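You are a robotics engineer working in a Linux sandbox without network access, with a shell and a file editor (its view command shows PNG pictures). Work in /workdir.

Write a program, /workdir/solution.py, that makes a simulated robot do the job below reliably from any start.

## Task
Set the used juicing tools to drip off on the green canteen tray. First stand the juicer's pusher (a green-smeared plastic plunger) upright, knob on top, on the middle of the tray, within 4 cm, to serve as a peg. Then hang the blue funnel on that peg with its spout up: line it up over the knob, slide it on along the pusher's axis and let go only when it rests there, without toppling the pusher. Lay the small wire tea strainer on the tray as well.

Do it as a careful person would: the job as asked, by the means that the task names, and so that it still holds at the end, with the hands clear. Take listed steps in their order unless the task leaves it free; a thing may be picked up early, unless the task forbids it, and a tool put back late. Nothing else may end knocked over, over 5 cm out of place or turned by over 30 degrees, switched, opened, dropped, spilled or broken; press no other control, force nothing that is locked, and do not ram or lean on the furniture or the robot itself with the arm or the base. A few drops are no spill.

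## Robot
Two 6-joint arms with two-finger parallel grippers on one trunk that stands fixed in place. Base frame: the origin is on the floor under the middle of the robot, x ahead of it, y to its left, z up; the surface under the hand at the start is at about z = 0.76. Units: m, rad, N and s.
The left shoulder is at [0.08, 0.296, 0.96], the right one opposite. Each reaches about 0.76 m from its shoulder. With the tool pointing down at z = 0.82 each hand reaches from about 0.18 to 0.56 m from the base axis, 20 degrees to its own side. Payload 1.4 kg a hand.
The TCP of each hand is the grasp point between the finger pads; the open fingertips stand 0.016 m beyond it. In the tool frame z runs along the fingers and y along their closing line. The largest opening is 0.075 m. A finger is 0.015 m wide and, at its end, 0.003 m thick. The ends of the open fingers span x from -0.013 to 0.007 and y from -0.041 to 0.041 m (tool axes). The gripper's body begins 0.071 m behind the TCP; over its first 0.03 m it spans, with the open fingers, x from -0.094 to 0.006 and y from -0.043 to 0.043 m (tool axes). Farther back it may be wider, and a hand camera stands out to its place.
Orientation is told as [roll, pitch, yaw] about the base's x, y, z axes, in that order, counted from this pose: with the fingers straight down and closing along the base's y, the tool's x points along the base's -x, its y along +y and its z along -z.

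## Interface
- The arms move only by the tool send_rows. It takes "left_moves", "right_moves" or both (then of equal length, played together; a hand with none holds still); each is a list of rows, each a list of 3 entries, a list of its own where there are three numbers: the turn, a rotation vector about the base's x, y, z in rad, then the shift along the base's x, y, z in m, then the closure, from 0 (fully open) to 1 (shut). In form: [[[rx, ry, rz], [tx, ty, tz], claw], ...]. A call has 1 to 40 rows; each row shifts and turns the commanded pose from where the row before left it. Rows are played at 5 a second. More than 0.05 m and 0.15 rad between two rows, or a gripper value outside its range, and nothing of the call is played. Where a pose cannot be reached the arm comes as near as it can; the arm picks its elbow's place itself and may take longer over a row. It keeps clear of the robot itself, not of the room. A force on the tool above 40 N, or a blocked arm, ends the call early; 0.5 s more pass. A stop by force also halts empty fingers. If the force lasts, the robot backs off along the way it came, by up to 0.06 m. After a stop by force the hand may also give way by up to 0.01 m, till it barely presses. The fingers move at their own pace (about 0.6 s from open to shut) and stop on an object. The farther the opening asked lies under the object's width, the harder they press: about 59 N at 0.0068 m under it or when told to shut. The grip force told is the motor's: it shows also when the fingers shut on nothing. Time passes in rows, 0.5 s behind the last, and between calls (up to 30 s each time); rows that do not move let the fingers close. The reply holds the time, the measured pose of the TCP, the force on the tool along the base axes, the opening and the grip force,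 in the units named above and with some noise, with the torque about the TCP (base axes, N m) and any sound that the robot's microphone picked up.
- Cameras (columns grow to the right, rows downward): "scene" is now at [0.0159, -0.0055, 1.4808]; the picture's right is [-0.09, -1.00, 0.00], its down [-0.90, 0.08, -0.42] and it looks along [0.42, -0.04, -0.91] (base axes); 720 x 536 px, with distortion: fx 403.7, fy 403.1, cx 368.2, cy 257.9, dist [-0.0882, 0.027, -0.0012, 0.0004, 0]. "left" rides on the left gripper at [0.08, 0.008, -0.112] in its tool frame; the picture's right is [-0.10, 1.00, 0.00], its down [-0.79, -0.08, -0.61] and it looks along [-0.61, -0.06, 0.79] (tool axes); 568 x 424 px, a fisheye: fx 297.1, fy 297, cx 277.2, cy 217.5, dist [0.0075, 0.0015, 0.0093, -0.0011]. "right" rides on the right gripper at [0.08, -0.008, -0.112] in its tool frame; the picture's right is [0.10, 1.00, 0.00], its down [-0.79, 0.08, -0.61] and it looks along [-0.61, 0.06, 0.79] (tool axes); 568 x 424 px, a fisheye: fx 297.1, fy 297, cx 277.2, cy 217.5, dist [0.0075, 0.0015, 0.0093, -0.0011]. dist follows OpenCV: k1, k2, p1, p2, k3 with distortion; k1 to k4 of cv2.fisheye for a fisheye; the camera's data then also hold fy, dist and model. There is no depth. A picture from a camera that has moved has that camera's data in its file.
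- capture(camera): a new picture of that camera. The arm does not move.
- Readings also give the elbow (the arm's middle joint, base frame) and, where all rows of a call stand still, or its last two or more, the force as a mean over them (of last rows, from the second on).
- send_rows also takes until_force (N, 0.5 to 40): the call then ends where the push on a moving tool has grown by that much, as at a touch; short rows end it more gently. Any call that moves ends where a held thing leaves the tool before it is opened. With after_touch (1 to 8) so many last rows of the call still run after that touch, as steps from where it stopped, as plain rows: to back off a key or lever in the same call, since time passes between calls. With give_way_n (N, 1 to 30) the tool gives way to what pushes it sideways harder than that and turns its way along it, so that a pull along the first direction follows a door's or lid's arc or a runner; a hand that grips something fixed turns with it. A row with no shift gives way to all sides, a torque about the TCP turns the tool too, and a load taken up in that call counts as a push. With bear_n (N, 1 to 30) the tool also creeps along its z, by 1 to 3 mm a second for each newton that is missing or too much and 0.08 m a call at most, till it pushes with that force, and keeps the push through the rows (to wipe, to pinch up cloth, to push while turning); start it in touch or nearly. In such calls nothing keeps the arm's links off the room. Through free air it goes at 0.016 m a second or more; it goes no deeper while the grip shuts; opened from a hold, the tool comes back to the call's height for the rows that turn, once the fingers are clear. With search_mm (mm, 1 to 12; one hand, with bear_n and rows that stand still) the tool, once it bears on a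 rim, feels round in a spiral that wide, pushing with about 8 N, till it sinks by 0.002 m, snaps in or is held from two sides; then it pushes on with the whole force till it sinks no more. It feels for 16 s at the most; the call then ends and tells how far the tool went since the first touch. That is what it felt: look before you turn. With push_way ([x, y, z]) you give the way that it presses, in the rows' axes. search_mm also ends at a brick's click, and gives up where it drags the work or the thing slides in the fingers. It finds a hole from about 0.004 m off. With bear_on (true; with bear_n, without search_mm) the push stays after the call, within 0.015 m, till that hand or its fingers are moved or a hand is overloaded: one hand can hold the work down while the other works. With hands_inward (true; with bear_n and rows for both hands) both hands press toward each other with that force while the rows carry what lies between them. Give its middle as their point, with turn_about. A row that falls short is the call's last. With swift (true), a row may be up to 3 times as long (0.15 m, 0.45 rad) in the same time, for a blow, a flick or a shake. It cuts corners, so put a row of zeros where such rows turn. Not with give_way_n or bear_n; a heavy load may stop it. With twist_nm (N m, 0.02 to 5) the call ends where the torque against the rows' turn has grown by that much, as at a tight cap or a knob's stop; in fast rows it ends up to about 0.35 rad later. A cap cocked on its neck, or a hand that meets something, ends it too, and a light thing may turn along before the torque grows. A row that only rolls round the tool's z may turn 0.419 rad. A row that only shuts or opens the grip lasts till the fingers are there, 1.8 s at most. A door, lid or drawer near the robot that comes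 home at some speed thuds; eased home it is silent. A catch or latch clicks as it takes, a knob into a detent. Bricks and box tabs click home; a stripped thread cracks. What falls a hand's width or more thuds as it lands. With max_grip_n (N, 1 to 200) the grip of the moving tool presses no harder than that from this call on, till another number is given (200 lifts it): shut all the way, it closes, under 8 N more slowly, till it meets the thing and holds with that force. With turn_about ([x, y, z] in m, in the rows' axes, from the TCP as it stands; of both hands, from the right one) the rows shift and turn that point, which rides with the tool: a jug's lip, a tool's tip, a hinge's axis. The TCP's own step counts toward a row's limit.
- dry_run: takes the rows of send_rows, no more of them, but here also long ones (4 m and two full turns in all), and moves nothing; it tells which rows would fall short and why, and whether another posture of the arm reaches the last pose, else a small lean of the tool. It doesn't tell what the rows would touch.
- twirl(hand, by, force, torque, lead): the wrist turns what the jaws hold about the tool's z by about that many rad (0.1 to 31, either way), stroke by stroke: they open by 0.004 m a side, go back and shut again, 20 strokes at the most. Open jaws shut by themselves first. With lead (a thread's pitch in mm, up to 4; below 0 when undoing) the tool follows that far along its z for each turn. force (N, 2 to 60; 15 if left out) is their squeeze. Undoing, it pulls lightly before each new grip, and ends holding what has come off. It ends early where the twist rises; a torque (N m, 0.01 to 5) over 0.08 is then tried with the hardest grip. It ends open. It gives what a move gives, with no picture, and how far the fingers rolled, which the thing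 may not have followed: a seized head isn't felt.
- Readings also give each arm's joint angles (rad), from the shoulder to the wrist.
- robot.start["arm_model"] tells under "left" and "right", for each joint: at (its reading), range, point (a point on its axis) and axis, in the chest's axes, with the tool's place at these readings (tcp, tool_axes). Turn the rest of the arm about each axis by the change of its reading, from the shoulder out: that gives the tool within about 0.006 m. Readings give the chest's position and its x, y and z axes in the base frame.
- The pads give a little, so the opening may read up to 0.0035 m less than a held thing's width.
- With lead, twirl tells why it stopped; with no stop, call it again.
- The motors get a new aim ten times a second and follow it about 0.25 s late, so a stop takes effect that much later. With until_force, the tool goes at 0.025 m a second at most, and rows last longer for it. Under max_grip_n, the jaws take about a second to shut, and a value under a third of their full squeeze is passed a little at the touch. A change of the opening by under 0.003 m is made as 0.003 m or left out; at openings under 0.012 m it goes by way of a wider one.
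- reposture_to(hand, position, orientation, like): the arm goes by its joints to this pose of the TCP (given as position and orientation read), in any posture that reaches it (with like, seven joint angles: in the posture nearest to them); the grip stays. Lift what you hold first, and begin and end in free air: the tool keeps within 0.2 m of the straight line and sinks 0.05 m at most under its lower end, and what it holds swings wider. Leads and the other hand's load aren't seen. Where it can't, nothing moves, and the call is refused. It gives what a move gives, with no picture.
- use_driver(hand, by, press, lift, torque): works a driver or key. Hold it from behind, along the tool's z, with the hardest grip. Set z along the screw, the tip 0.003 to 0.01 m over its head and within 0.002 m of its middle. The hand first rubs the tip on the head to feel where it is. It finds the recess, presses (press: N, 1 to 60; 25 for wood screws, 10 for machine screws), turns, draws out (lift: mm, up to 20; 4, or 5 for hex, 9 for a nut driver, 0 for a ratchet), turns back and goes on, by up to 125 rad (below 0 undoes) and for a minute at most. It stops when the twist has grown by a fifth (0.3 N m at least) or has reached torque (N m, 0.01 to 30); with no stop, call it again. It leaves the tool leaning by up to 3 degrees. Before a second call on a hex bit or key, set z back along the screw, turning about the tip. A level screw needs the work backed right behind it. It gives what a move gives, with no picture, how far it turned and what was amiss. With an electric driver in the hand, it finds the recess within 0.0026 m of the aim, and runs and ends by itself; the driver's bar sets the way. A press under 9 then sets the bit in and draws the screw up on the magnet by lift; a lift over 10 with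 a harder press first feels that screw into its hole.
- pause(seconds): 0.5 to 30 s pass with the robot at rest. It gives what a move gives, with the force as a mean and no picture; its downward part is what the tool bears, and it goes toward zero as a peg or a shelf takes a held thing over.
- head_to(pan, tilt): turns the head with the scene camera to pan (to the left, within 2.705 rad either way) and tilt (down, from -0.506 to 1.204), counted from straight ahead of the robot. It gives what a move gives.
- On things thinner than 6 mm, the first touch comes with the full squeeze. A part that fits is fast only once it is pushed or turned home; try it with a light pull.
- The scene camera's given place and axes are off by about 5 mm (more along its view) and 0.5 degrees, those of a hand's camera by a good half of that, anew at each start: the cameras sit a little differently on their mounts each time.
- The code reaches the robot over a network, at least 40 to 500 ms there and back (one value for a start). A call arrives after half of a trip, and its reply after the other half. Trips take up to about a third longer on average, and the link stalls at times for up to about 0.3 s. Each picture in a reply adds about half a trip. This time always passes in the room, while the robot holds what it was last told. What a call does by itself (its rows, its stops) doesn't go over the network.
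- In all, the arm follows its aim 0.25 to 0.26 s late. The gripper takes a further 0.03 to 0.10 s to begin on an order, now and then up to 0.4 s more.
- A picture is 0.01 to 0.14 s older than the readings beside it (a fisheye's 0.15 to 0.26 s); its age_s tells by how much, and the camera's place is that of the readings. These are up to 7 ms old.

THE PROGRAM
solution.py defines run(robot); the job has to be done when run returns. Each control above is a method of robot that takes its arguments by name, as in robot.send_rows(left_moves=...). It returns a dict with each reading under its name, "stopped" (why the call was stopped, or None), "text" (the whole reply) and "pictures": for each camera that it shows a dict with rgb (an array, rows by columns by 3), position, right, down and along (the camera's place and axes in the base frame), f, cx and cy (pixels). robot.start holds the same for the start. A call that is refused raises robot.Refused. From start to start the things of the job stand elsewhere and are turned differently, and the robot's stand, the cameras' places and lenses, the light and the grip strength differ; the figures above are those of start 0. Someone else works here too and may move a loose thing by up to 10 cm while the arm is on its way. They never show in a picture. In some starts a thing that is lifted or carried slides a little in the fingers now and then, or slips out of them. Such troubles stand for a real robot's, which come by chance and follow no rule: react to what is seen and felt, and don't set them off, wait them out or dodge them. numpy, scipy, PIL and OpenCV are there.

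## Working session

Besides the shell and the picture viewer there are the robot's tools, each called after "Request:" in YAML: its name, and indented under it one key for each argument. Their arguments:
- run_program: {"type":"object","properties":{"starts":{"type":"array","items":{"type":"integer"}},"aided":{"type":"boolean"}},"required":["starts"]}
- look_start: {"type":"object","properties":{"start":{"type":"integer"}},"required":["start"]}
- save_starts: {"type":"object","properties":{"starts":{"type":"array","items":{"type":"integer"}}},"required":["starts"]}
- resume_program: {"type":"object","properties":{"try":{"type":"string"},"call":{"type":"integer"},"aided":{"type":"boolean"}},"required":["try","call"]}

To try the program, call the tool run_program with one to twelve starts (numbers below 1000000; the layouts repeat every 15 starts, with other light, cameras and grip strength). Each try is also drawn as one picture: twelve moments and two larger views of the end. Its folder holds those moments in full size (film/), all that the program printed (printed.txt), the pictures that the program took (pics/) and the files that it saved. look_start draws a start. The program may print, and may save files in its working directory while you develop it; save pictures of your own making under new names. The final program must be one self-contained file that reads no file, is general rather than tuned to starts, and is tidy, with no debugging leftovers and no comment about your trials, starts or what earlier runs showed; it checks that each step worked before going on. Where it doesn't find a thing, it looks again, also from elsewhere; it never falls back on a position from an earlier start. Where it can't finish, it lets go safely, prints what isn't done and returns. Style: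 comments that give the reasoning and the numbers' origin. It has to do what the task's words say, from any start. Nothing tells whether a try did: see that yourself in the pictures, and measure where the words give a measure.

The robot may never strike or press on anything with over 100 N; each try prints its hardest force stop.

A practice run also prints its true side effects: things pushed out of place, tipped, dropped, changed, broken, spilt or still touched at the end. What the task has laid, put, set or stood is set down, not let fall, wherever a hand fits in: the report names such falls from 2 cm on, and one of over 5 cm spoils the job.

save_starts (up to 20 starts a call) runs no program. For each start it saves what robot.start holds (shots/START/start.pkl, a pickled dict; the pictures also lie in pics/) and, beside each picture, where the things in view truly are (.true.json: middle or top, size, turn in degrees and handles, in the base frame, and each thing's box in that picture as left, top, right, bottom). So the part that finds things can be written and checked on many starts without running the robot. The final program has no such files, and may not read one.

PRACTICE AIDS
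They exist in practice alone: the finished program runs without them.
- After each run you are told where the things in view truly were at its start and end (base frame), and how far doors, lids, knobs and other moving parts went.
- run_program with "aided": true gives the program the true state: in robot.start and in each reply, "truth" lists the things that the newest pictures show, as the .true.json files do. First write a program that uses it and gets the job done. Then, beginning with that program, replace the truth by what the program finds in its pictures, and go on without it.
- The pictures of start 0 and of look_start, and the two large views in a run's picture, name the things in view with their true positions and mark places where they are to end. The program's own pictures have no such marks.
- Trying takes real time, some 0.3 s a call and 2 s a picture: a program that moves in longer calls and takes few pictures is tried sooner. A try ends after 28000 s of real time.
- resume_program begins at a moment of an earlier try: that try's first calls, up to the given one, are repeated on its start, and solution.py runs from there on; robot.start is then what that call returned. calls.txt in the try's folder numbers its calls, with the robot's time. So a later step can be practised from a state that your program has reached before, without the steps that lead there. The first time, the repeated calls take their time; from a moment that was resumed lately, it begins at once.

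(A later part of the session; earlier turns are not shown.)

View /workdir/dev/m0.png

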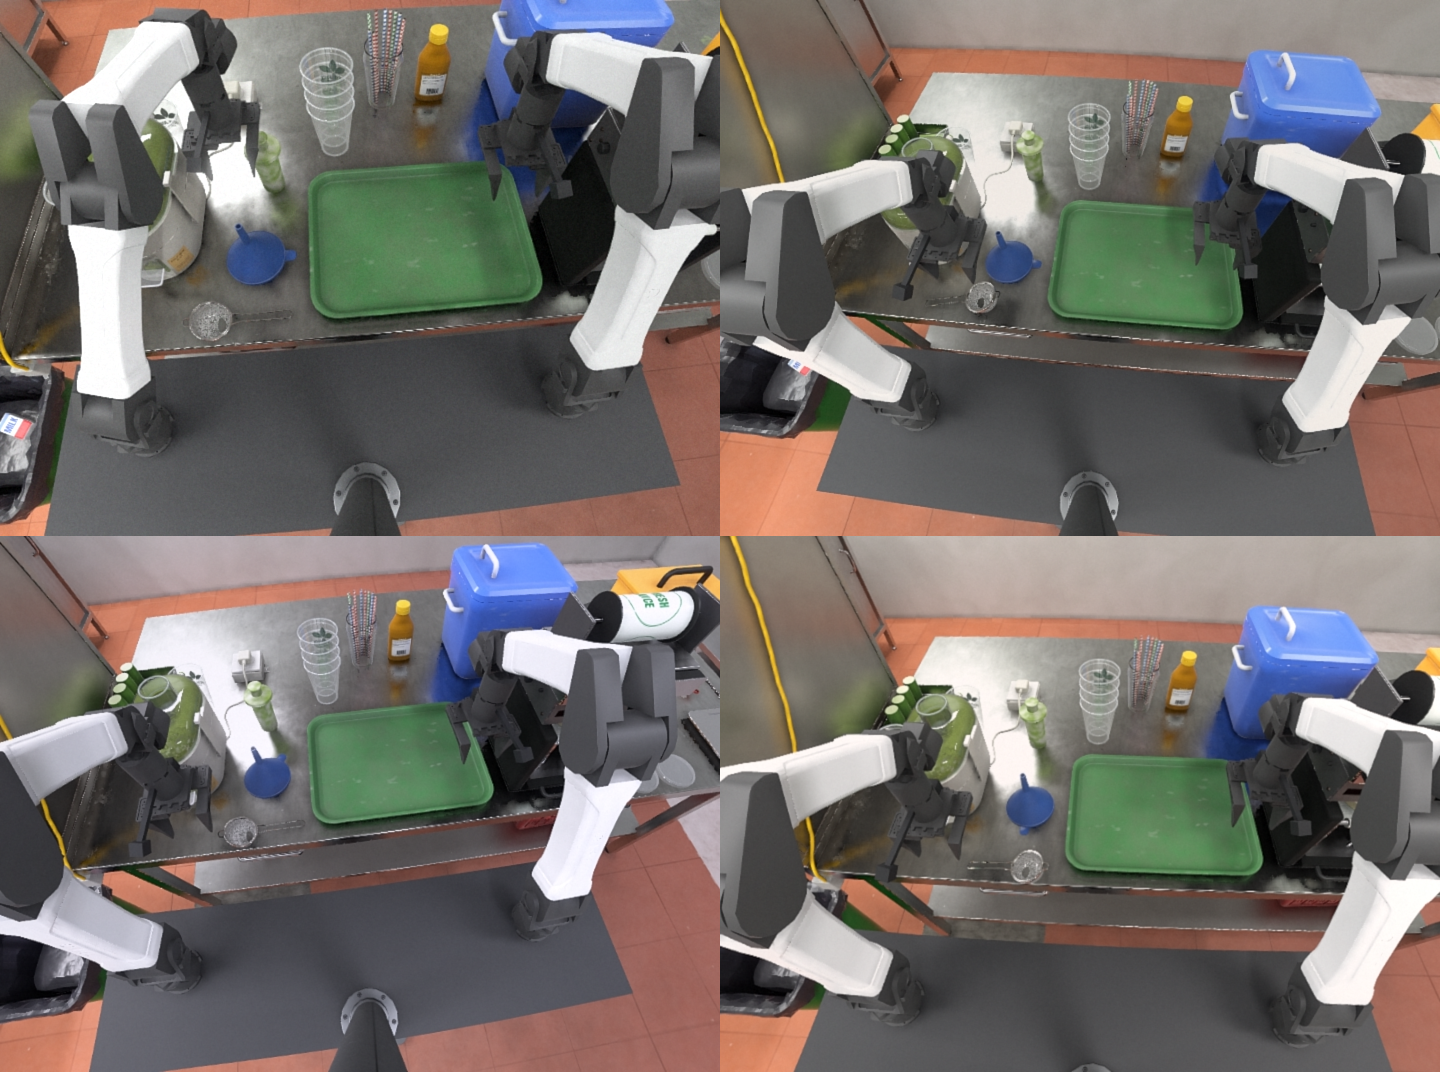

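View /workdir/dev/m1.png

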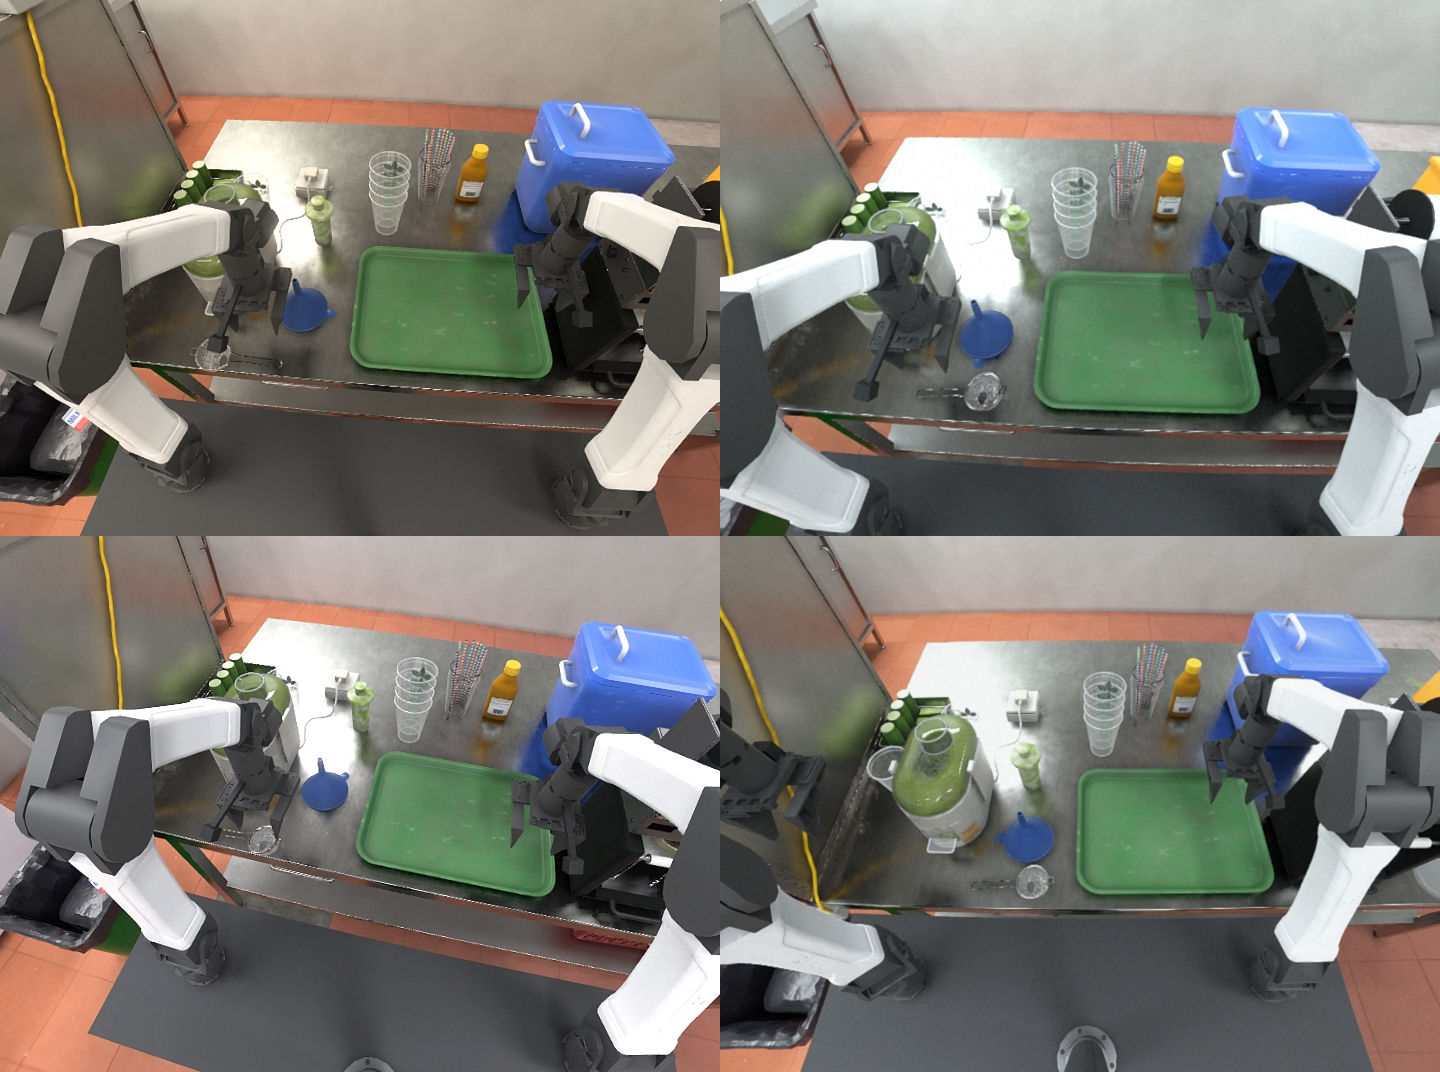

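View /workdir/dev/m2.png

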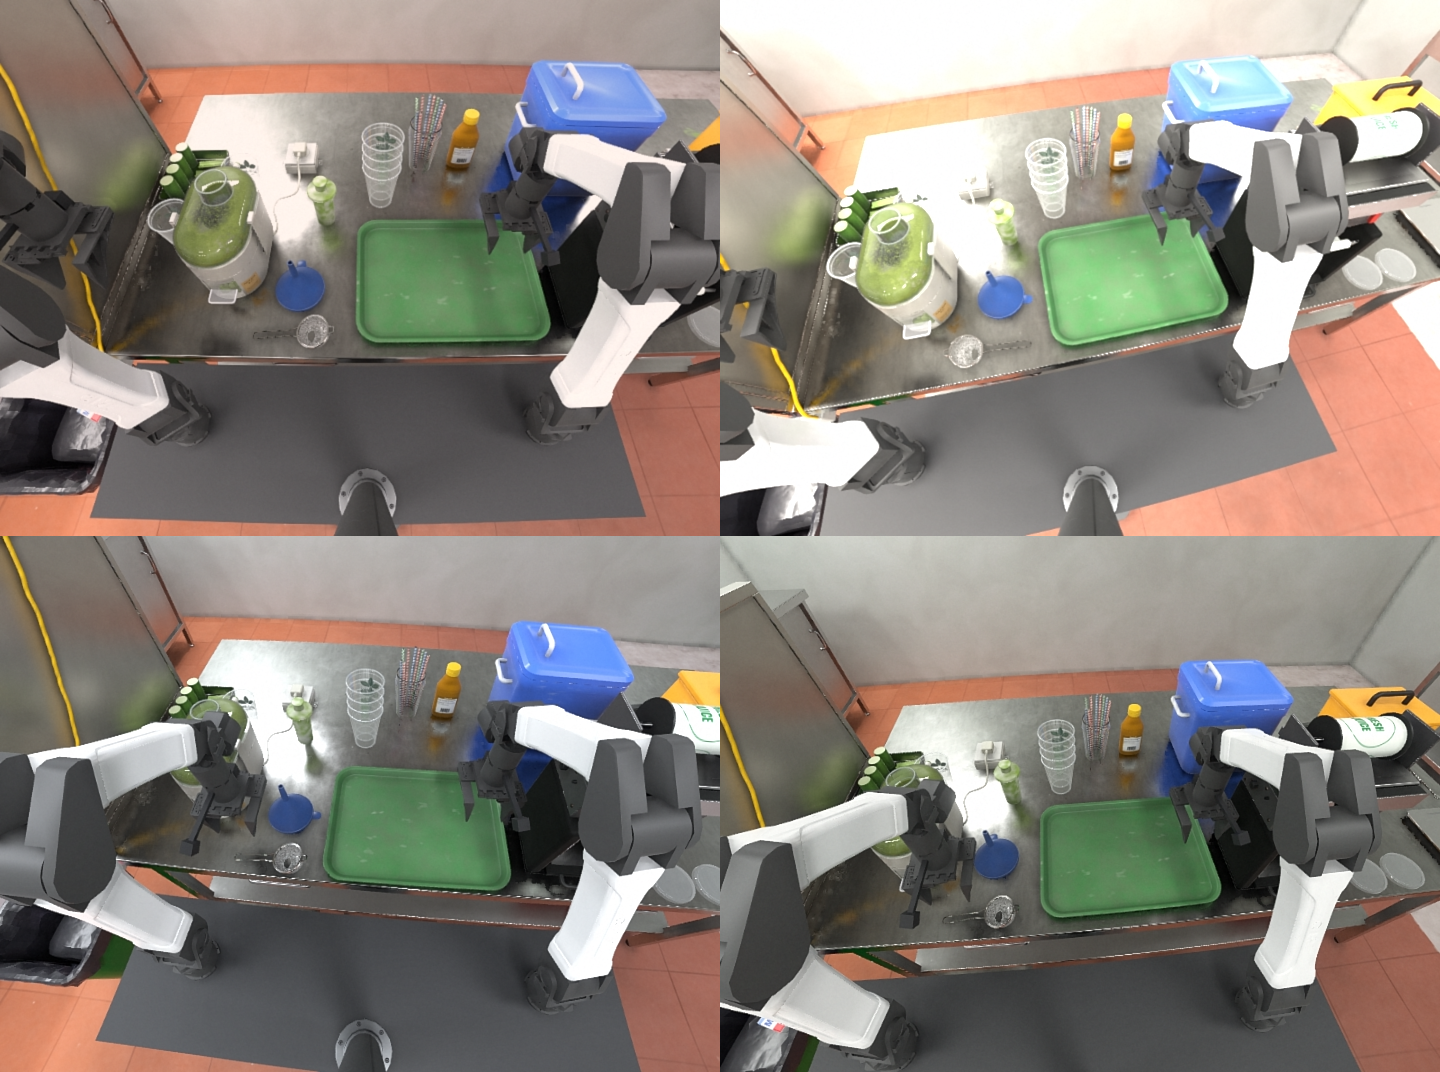

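View /workdir/dev/m3.png

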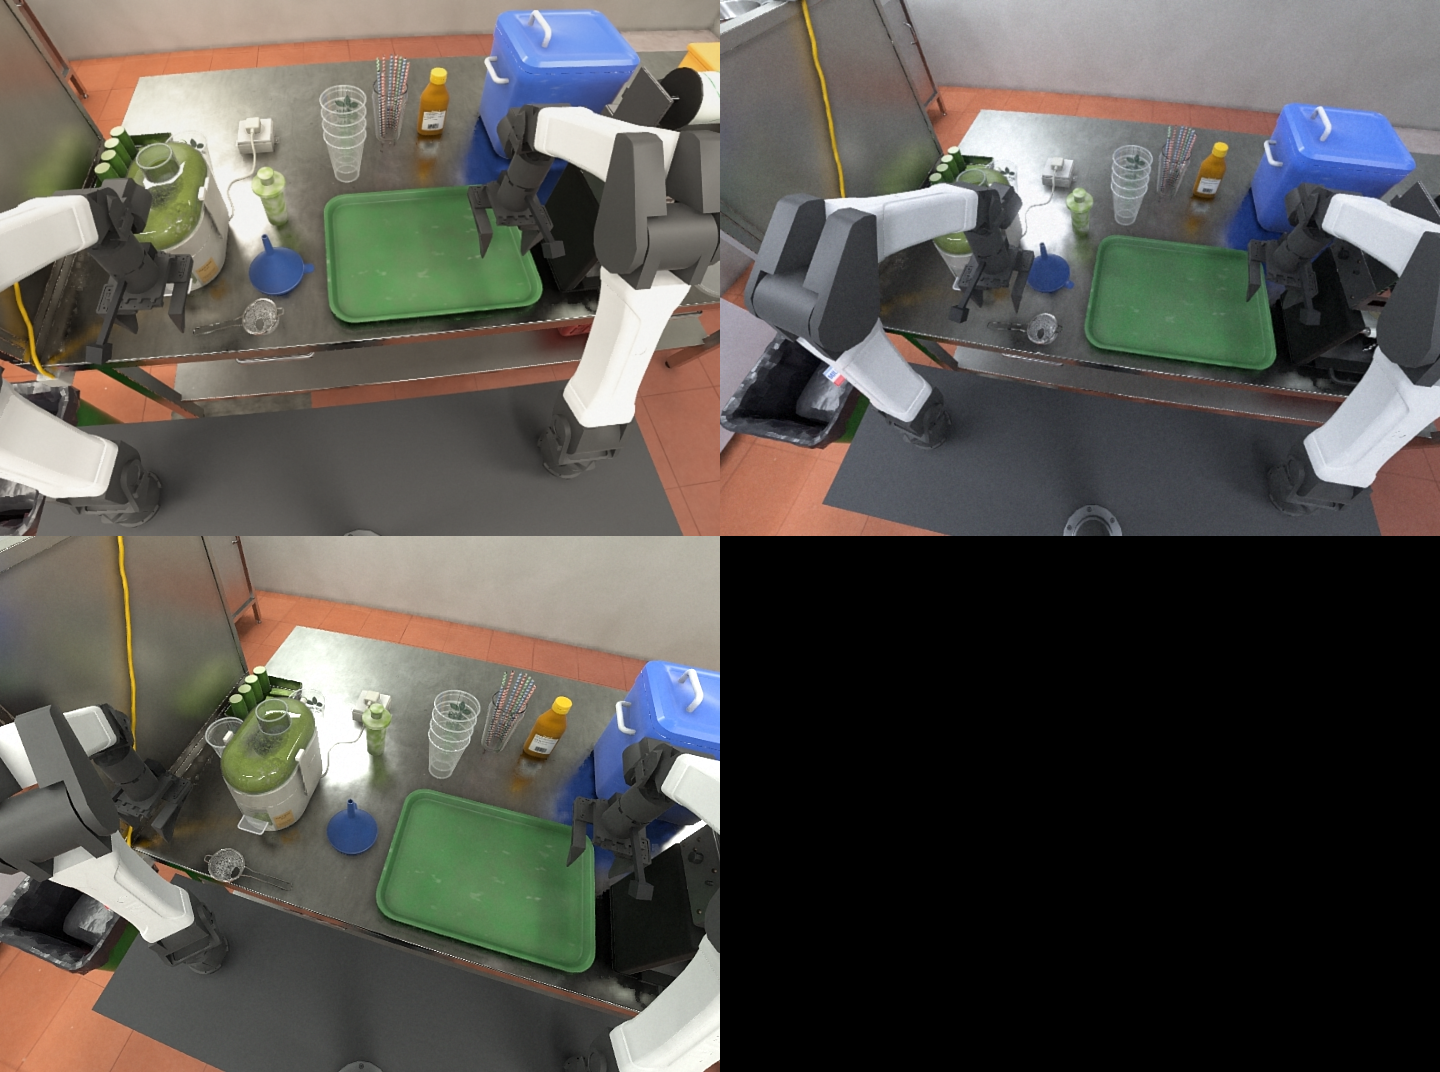

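```bash
cd /workdir; cat > dev/crop.py <<'E'
import json
from PIL import Image
names=['juicer pusher','funnel','tea strainer']
ids=[0,5,7,9,12,14]
W=Image.new('RGB',(300*len(ids),900))
for j,i in enumerate(ids):
    im=Image.open(f'shots/{i}/pics/000_scene.png')
    T={t['name']:t for t in json.load(open(f'shots/{i}/pics/000_scene.true.json'))['things']}
    for k,n in enumerate(names):
        if n not in T: continue
        b=T[n]['box']; cx=(b[0]+b[2])//2; cy=(b[1]+b[3])//2
        h=[40,45,60][k]
        W.paste(im.crop((cx-h,cy-h,cx+h,cy+h)).resize((300,300),Image.BICUBIC),(300*j,300*k))
W.save('dev/c.png')
W=Image.new('RGB',(568*3,424*2))
for j,i in enumerate([0,1,4,6,13,14]):
    W.paste(Image.open(f'shots/{i}/pics/000_left.png'),(568*(j%3),424*(j//3)))
W.save('dev/l.png')
E
python3 dev/crop.py
```

```text
(no output)
```

View /workdir/dev/c.png

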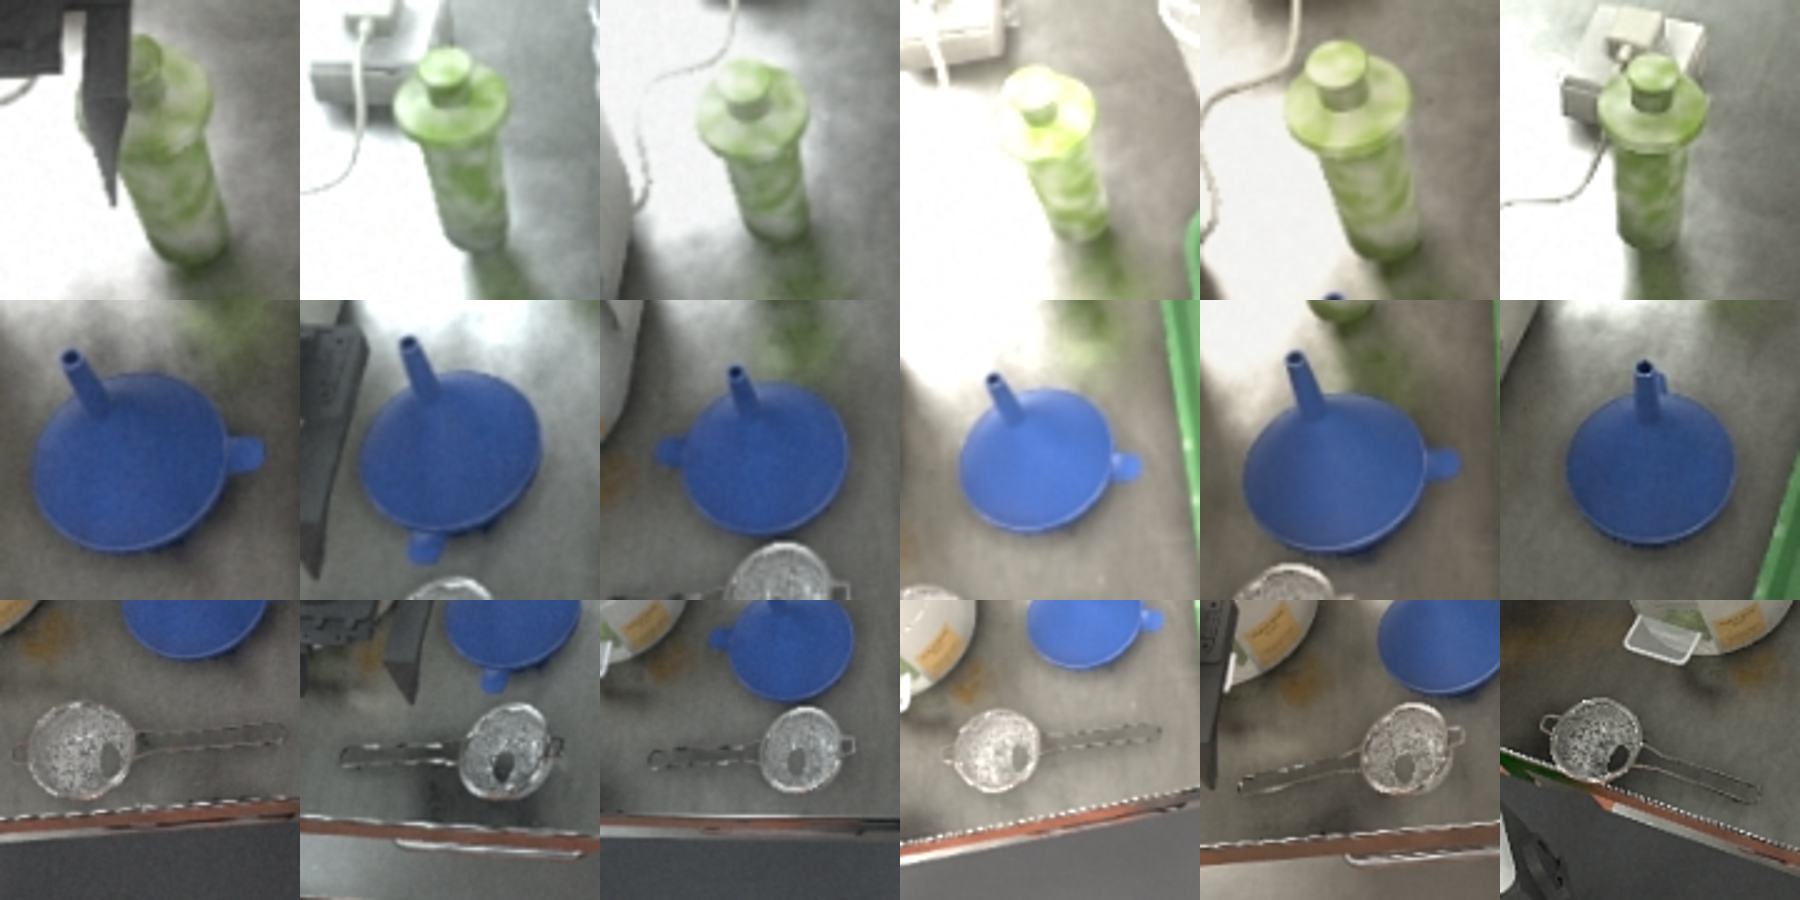

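View /workdir/dev/l.png

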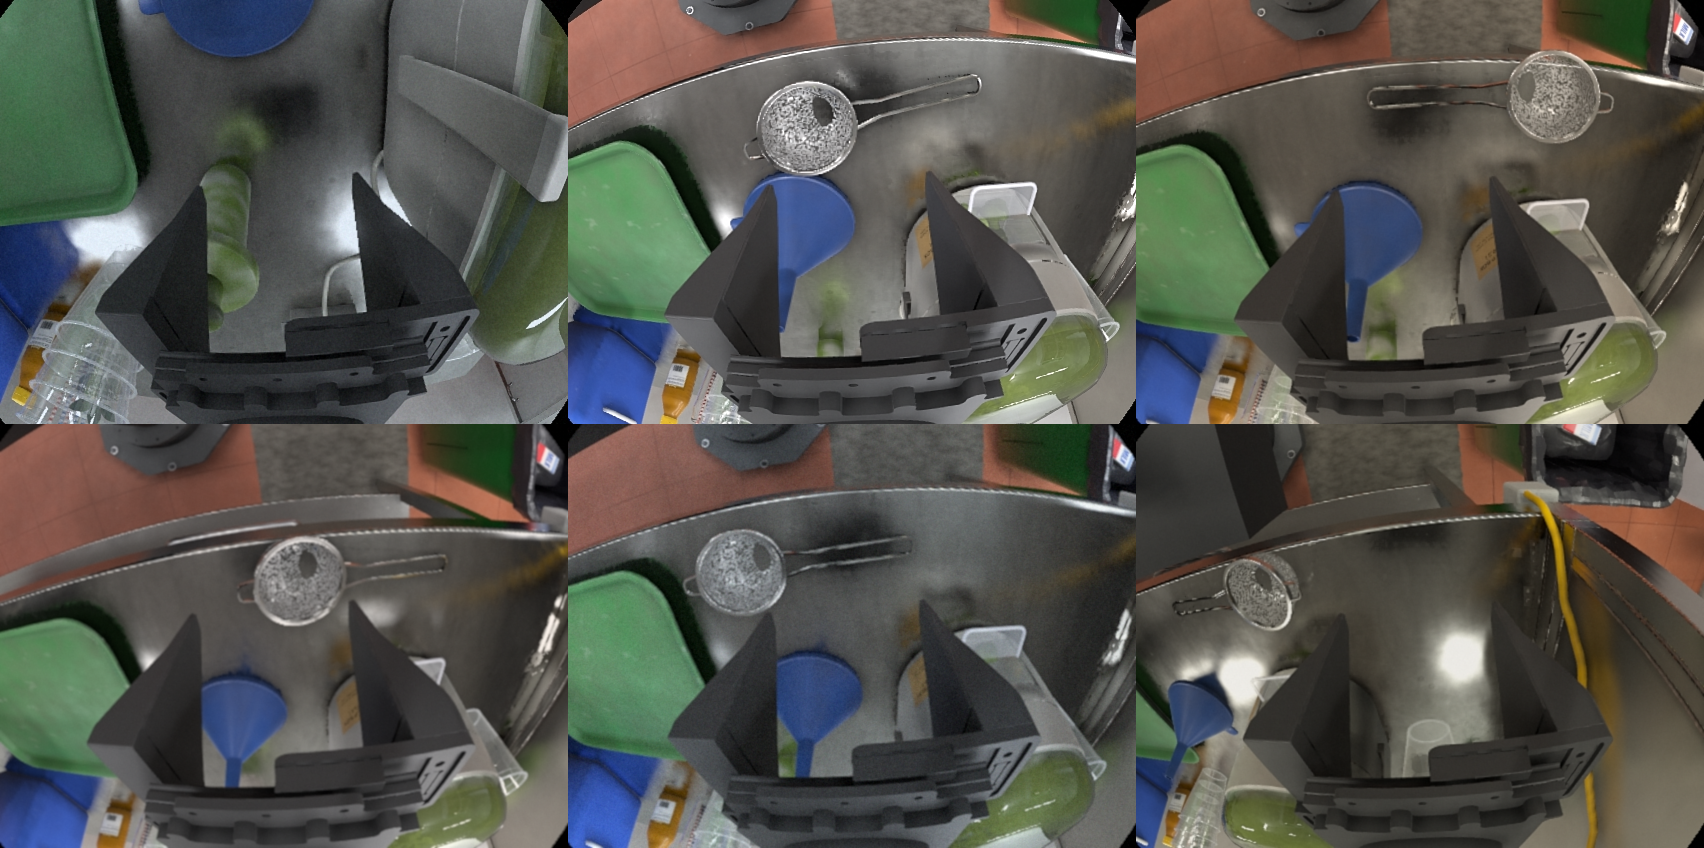

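```bash
cd /workdir; cat > dev/lib.py <<'E'
import numpy as np, cv2, json, pickle
from scipy.spatial.transform import Rotation as Rot
R0=np.diag([-1.,1,-1])
def rv(v): return Rot.from_rotvec(v).as_matrix()
def rpy2R(o): return Rot.from_euler('xyz',o).as_matrix()@R0
def R2rpy(R): return Rot.from_matrix(R@R0.T).as_euler('xyz')
def toolR(yaw,lean,roll=0):
    return rv([0,0,yaw])@rv([0,-lean,0])@R0@rv([0,0,roll])
class Arm:
    def __init__(s,start,side):
        m=start['arm_model'][side]; k=[0,1,3,4,5,6]; c=np.array(start['chest position'])
        s.at=np.array(m['at'])[k]; s.rng=np.array(m['range'])[k]; s.pt=np.array(m['point'])[k]+c
        s.ax=np.array(m['axis'])[k]; s.ax/=np.linalg.norm(s.ax,axis=1)[:,None]
        s.tcp=np.array(m['tcp'])+c; s.R=Rot.from_matrix(np.array(m['tool_axes']).T).as_matrix()
    def fk(s,q):
        R=np.eye(3); t=np.zeros(3); P=[];A=[]
        for i in range(6):
            P.append(R@s.pt[i]+t); A.append(R@s.ax[i])
            Ri=cv2.Rodrigues(s.ax[i]*(q[i]-s.at[i]))[0]
            t=R@(s.pt[i]-Ri@s.pt[i])+t; R=R@Ri
        return R@s.tcp+t,R@s.R,np.array(P),np.array(A)
    def ik(s,p,R,q=None):
        q=np.array([np.arctan2(p[1]-s.pt[0][1],p[0]-s.pt[0][0])*s.ax[0][2],.4,1.5,.6,1.57,0]) if q is None else np.array(q)
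        for it in range(100):
            t,Rq,P,A=s.fk(q)
            e=np.r_[p-t,.2*cv2.Rodrigues(R@Rq.T)[0].ravel()]
            if np.linalg.norm(e)<2e-4: return q
            J=np.r_[np.cross(A,t-P).T,.2*A.T]
            d=np.linalg.solve(J.T@J+1e-4*np.eye(6),J.T@e)
            q=np.clip(q+d*min(1,.4/np.abs(d).max()),s.rng[:,0],s.rng[:,1])
        return None
class Cam:
    def __init__(s,d):
        s.p=np.array(d['position'],float); s.R=Rot.from_matrix(np.array([d['right'],d['down'],d['along']]).T).as_matrix()
        s.K=np.array([[d['f'],0,d['cx']],[0,d['fy'],d['cy']],[0,0,1.]]); s.D=np.array(d['dist'],float); s.fish=d['model']=='fisheye'
        s.rgb=d.get('rgb')
    def proj(s,X):
        X=np.asarray(X,float); c=(X-s.p)@s.R; x,y,z=c[...,0],c[...,1],c[...,2]; D=s.D
        if s.fish:
            r=np.hypot(x,y)+1e-12; th=np.arctan2(r,z); t2=th*th
            k=th*(1+t2*(D[0]+t2*(D[1]+t2*(D[2]+t2*D[3]))))/r; u,v=x*k,y*k
        else:
            x=x/z;y=y/z;r2=x*x+y*y;k=1+r2*(D[0]+r2*(D[1]+r2*D[4]))
            u=x*k+2*D[2]*x*y+D[3]*(r2+2*x*x); v=y*k+D[2]*(r2+2*y*y)+2*D[3]*x*y
        return np.stack([s.K[0,0]*u+s.K[0,2],s.K[1,1]*v+s.K[1,2]],-1)
    def ray(s,uv):
        uv=np.asarray(uv,float).reshape(-1,1,2)
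        n=(cv2.fisheye.undistortPoints(uv,s.K,s.D) if s.fish else cv2.undistortPoints(uv,s.K,s.D)).reshape(-1,2)
        d=np.c_[n,np.ones(len(n))]@s.R.T
        return d/np.linalg.norm(d,axis=1)[:,None]
    def onz(s,uv,z):
        d=s.ray(uv); return s.p+d*((z-s.p[2])/d[:,2])[:,None]
E
cat > dev/reach.py <<'E'
import sys; sys.path.insert(0,'dev')
from lib import *
s=pickle.load(open('shots/0/start.pkl','rb')); A=Arm(s,'left')
for i in range(1,15,3):
    s2=pickle.load(open(f'shots/{i}/start.pkl','rb')); q=np.array(s2['left_joint angles'])[[0,1,3,4,5,6]]
    p,R,_,_=A.fk(q); print(p.round(4),s2['left_position'],R2rpy(R).round(3),s2['left_orientation'])
for z in (0.78,0.84,0.87,0.895,0.93,0.98,1.04):
    row=[]
    for lean in (0,15,30,40,45,50,55,60,70,80):
        ok=[r for r in np.arange(0.12,0.8,0.01) if A.ik(np.array([0.06+r,0.3,z]),toolR(0,np.radians(lean))) is not None]
        row.append(f'{lean}:{min(ok):.2f}-{max(ok):.2f}' if ok else f'{lean}:-')
    print(z,' '.join(row))
E
time python3 dev/reach.py
```

```text
[0.306  0.3001 0.8843] [0.3056, 0.3001, 0.8842] [-0.009 -0.004 -0.   ] [-0.009, -0.002, 0.0]
[0.2995 0.2438 0.8847] [0.3001, 0.2438, 0.8848] [-0.008 -0.005 -0.   ] [-0.008, -0.007, 0.0]
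[0.2374 0.4642 1.0348] [0.2375, 0.464, 1.0348] [ 0.015 -0.003  0.004] [0.014, -0.003, 0.004]
[0.3034 0.3004 0.8883] [0.3037, 0.3003, 0.8885] [-0.007  0.008 -0.   ] [-0.007, 0.007, 0.0]
[0.2997 0.2447 0.8847] [0.2998, 0.2443, 0.885] [-0.006 -0.005 -0.   ] [-0.007, -0.005, 0.0]
0.78 0:0.12-0.48 15:0.12-0.55 30:0.18-0.61 40:0.22-0.65 45:0.25-0.67 50:0.27-0.69 55:0.28-0.70 60:0.29-0.72 70:0.39-0.74 80:0.49-0.75
0.84 0:0.12-0.47 15:0.12-0.54 30:0.12-0.60 40:0.12-0.64 45:0.19-0.66 50:0.23-0.68 55:0.26-0.70 60:0.29-0.72 70:0.32-0.74 80:0.43-0.76
0.87 0:0.12-0.46 15:0.12-0.53 30:0.12-0.59 40:0.12-0.64 45:0.13-0.66 50:0.15-0.68 55:0.17-0.70 60:0.26-0.71 70:0.31-0.74 80:0.37-0.76
0.895 0:0.12-0.45 15:0.12-0.52 30:0.12-0.59 40:0.12-0.63 45:0.12-0.65 50:0.14-0.67 55:0.16-0.69 60:0.18-0.71 70:0.30-0.74 80:0.34-0.76
0.93 0:0.12-0.43 15:0.12-0.50 30:0.12-0.57 40:0.12-0.62 45:0.12-0.64 50:0.12-0.66 55:0.15-0.68 60:0.17-0.70 70:0.21-0.73 80:0.32-0.76
0.98 0:0.12-0.38 15:0.12-0.48 30:0.12-0.55 40:0.12-0.60 45:0.12-0.62 50:0.12-0.64 55:0.12-0.67 60:0.13-0.69 70:0.19-0.72 80:0.22-0.75
1.04 0:- 15:0.12-0.42 30:0.12-0.51 40:0.12-0.56 45:0.12-0.59 50:0.12-0.61 55:0.12-0.64 60:0.12-0.66 70:0.13-0.70 80:0.19-0.73
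real	0m24.529s
user	0m24.363s
sys	0m0.155s
```

```bash
cd /workdir; cat > dev/explore_head.py <<'E'
class Bot:
    def __init__(s,robot):
        s.r=robot; s.last=robot.start; s.log=[robot.start]
        s.cmd={h:[np.array(robot.start[h+'_position']),rpy2R(robot.start[h+'_orientation'])] for h in('left','right')}
        s.claw={'left':0.,'right':0.}
    def note(s,rep):
        s.log.append(rep)
        if 'left_position' in rep: s.last=rep
        return rep
    def pose(s,h): return np.array(s.last[h+'_position']),rpy2R(s.last[h+'_orientation'])
    def move(s,h,p=None,R=None,claw=None,step=0.03,hold=0,**kw):
        p0,R0_=s.cmd[h]; p=p0 if p is None else np.array(p,float); R=R0_ if R is None else R
        if claw is not None: s.claw[h]=claw
        w=Rot.from_matrix(R@R0_.T).as_rotvec(); d=p-p0
        n=int(max(1,np.ceil(np.linalg.norm(d)/step),np.ceil(np.linalg.norm(w)/(step*3))))
        rows=[[list(w/n),list(d/n),s.claw[h]]]*n+[[[0,0,0],[0,0,0],s.claw[h]]]*hold
        for i in range(0,len(rows),40):
            rep=s.note(s.r.send_rows(**{h+'_moves':rows[i:i+40]},**kw))
        s.cmd[h]=[p,R]
        pm,Rm=s.pose(h)
        print(len(s.log)-1,h,'t',rep['t'],'to',p.round(3),'err mm',((pm-p)*1e3).round(1),'rot deg',np.degrees(Rot.from_matrix(Rm@R.T).as_rotvec()).round(1),'F',rep[h+'_ft_force'],'w',rep[h+'_grip_width'],rep['stopped'],list(rep.get('pictures',{})))
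        return rep
    def cap(s,c): return s.note(s.r.capture(camera=c))
    def truth(s,n):
        for rep in s.log[::-1]:
            for t in rep.get('truth',[]) if not isinstance(rep.get('truth'),dict) else rep['truth'].get('things',[]):
                if t['name']==n: return t
    def save(s): pickle.dump(s.log,open('log.pkl','wb'))
E
cat > dev/e1.py <<'E'
def run(robot):
    b=Bot(robot); D=np.radians
    try:
        print(type(robot.start['truth']),str(robot.start['truth'])[:300]); print([m for m in dir(robot) if not m.startswith('_')])
        P=np.array(b.truth('juicer pusher')['centre']); F=np.array(b.truth('funnel')['centre']); T=np.array(b.truth('canteen tray')['centre'])
        r=b.move('right',[0.36,-0.28,0.98],toolR(0,D(10))); print(r['text'])
        r=b.cap('scene'); print(r['text'],list(r))
        b.move('right',[0.30,-0.20,0.98],toolR(D(60),D(45)))
        b.cap('right')
        b.move('left',[0.30,0.25,1.05],toolR(D(-20),D(30)))
        b.cap('left')
        b.move('left',[0.33,0.17,0.98],toolR(D(-20),D(30)))
        b.cap('left'); b.cap('right')
        b.move('left',[0.42,0.14,0.96],toolR(D(-20),D(35)))
        b.cap('left')
        b.move('left',[0.47,0.16,0.95],toolR(D(-20),D(50)))
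        b.cap('left'); b.cap('right')
        b.move('left',[0.40,0.12,1.0],toolR(D(-20),D(50)))
        b.move('left',[0.32,0.08,0.98],toolR(D(-40),D(50)))
        b.move('right',[0.30,-0.25,0.95],toolR(D(80),D(50)))
        b.cap('right'); b.cap('scene')
        b.move('left',claw=1,hold=4)
        b.cap('left'); b.cap('right')
        r=b.note(robot.head_to(pan=0.0,tilt=1.0)); print(r['text'],list(r.get('pictures',{})))
        r=b.note(robot.pause(seconds=0.5)); print(r['text'],list(r.get('pictures',{})))
        r=robot.dry_run(left_moves=[[[0,0,0],[0.5,0,0],0]]); print(r)
    finally: b.save()
E
cat dev/lib.py dev/explore_head.py dev/e1.py > solution.py
```

```text
(no output)
```

Request:
run_program:
  starts: [7]
  aided: true

```text
start 7: the program ran to its end; ended at 21 s after 25 calls; force stops 0; side effects: none; picture: runs/002_start7/film.png
truly, at the start (base frame, m): juicer pusher middle [0.517, 0.143, 0.833], turned -174.0 degrees; serving tray top [0.39, -0.19, 0.764], turned -90.0 degrees; funnel middle [0.362, 0.147, 0.822], turned 86.0 degrees; tea strainer middle [0.25, 0.16, 0.784], turned -90.0 degrees; canteen tray middle [0.39, -0.19, 0.771], turned -90.0 degrees; yellow power lead middle [0.395, 0.58, 1.003]; left juicer latch middle [0.439, 0.401, 0.89], turned to 0.0 degrees (shut 0.0, open 28.0); juicer lid middle [0.462, 0.317, 0.947], turned -90.0 degrees; cup sealer middle [0.352, -0.557, 0.97], turned -90.0 degrees; sealer drawer middle [0.316, -0.562, 0.822], slid to 0.0 (shut 0.0, open 0.125); pulp lump middle [0.355, 0.321, 0.792], turned 99.0 degrees; pulp box middle [0.356, 0.317, 0.805], turned -90.0 degrees; pulp lump middle [0.358, 0.329, 0.78], turned -89.0 degrees; pulp lump middle [0.358, 0.301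, 0.795], turned 160.0 degrees; juicer strainer middle [0.49, 0.311, 0.889], turned -90.0 degrees; plastic cup middle [0.491, 0.454, 0.823], turned 110.0 degrees
truly, at the end (base frame, m): juicer pusher middle [0.517, 0.143, 0.833], turned -174.0 degrees; serving tray top [0.39, -0.19, 0.764], turned -90.0 degrees; funnel middle [0.362, 0.147, 0.822], turned 86.0 degrees; tea strainer middle [0.25, 0.16, 0.784], turned -90.0 degrees; right juicer latch middle [0.439, 0.233, 0.89], turned to 0.0 degrees (shut 0.0, open 28.0); canteen tray middle [0.39, -0.19, 0.771], turned -90.0 degrees; juicer lid middle [0.462, 0.317, 0.947], turned -90.0 degrees; pulp box middle [0.356, 0.317, 0.805], turned -90.0 degrees; juicer strainer middle [0.49, 0.311, 0.889], turned -90.0 degrees; juicer middle [0.484, 0.317, 0.835], turned -90.0 degrees; sealer plate middle [0.341, -0.562, 0.944], slid to -0.0 (shut 0.0, open 0.026); cup sealer middle [0.352, -0.557, 0.97], turned -90.0 degrees; tool drawer middle [0.388, 0.15, 0.647], slid to 0.0 (shut 0.0, open 0.34); sealer drawer middle [0.316, -0.562, 0.822], slid to 0.0 (shut 0.0, open 0.125); plastic cup middle [0.635, -0.036, 0.914], turned 75.0 degrees; left juicer latch middle [0.439, 0.401, 0.89], turned to 0.0 degrees (shut 0.0, open 28.0)
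truly, parts that move: left juicer latch turns from 0 (shut) to 28 (open) degrees: 0 at the start, 0 to 0 on the way, 0 at the end; sealer drawer slides from 0 (shut) to 125 (open) mm: 0 at the start, 0 to 0 on the way, 0 at the end; sealer plate slides from 0 (shut) to 26 (open) mm: -0 at the start, -0 to -0 on the way, -0 at the end; right juicer latch turns from 0 (shut) to 28 (open) degrees: 0 at the start, 0 to 0 on the way, 0 at the end; tool drawer slides from 0 (shut) to 340 (open) mm: 0 at the start, 0 to 0 on the way, 0 at the end
cer pusher', 'centre': [0.517, 0.143, 0.833], 'size': [0.07, 0.07, 0.146], 'yaw': -174.0, 'tilt': 0, 'foot_top_z': [0.76, 0.906]}, {'name': 'serving tray', 'top': [0.39, -0.19, 0.764], 'size': [0.37, 0.26], 'yaw': -90.0}, {'name': 'funnel', 'centre': [0.362, 0.147, 0.822], 'size': [0.135, 0.115, 0.125], 'yaw': 86.0, 'tilt': 0, 'foot_top_z': [0.76, 0.885]}, {'name': 'tea strainer', 'centre': [0.25, 0.16, 0.784], 'size': [0.184, 0.065, 0.047], 'yaw': -90.0, 'tilt': 0, 'foot_top_z': [0.76, 0.807], 'handles': [[0.25, 0.2, 0.774]]}, {'name': 'right juicer latch', 'centre': [0.439, 0.233, 0.89], 'handles': [[0.439, 0.233, 0.932]], 'moves': 'turns', 'axis': [1.0, 0.0, 0.0], 'pivot': [0.439, 0.234, 0.819], 'now': 0.0, 'shut_open': [0.0, 28.0]}, {'name': 'canteen tray', 'centre': [0.39, -0.19, 0.771], 'size': [0.43, 0.32, 0.022], 'yaw': -90.0, 'tilt': 0, 'foot_top_z': [0.76, 0.782]}, {'name': 'juicer lid', 'centre': [0.462, 0.317, 0.947], 'size': [0.162, 0.254, 0.09], 'yaw': -90.0, 'tilt': 0, 'foot_top_z': [0.902, 0.992]}, {'name': 'pulp box', 'centre': [0.356, 0.317, 0.805], 'size': [0.068, 0.099, 0.072], 'yaw': -90.0, 'tilt': 0, 'foot_top_z': [0.769, 0.841], 'handles': [[0.317, 0.317, 0.807]]}, {'name': 'juicer strainer', 'centre': [0.49, 0.311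, 0.889], 'size': [0.114, 0.111, 0.038], 'yaw': -90.0, 'tilt': 0, 'foot_top_z': [0.87, 0.908]}, {'name': 'juicer', 'centre': [0.484, 0.317, 0.835], 'size': [0.155, 0.3, 0.15], 'yaw': -90.0, 'tilt': 0, 'foot_top_z': [0.76, 0.91]}, {'name': 'sealer plate', 'centre': [0.341, -0.562, 0.944], 'moves': 'slides', 'axis': [0.0, 0.0, -1.0], 'now': -0.0, 'shut_open': [0.0, 0.026]}, {'name': 'cup sealer', 'centre': [0.352, -0.557, 0.97], 'size': [0.249, 0.192, 0.42], 'yaw': -90.0, 'tilt': 0, 'foot_top_z': [0.76, 1.18]}, {'name': 'tool drawer', 'centre': [0.388, 0.15, 0.647], 'handles': [[0.215, 0.15, 0.66]], 'moves': 'slides', 'axis': [-1.0, 0.0, 0.0], 'now': 0.0, 'shut_open': [0.0, 0.34]}, {'name': 'sealer drawer', 'centre': [0.316, -0.562, 0.822], 'handles': [[0.222, -0.562, 0.793]], 'moves': 'slides', 'axis': [-1.0, 0.0, 0.0], 'now': 0.0, 'shut_open': [0.0, 0.125]}, {'name': 'plastic cup', 'centre': [0.635, -0.036, 0.914], 'size': [0.095, 0.095, 0.125], 'yaw': 75.0, 'tilt': 0, 'foot_top_z': [0.851, 0.977]}, {'name': 'left juicer latch', 'centre': [0.439, 0.401, 0.89], 'handles': [[0.439, 0.401, 0.932]], 'moves': 'turns', 'axis': [-1.0, 0.0, 0.0], 'pivot': [0.439, 0.4, 0.819], 'now': 0.0, 'shut_open': [0.0, 28.0]}], 'pictures': {}}
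```

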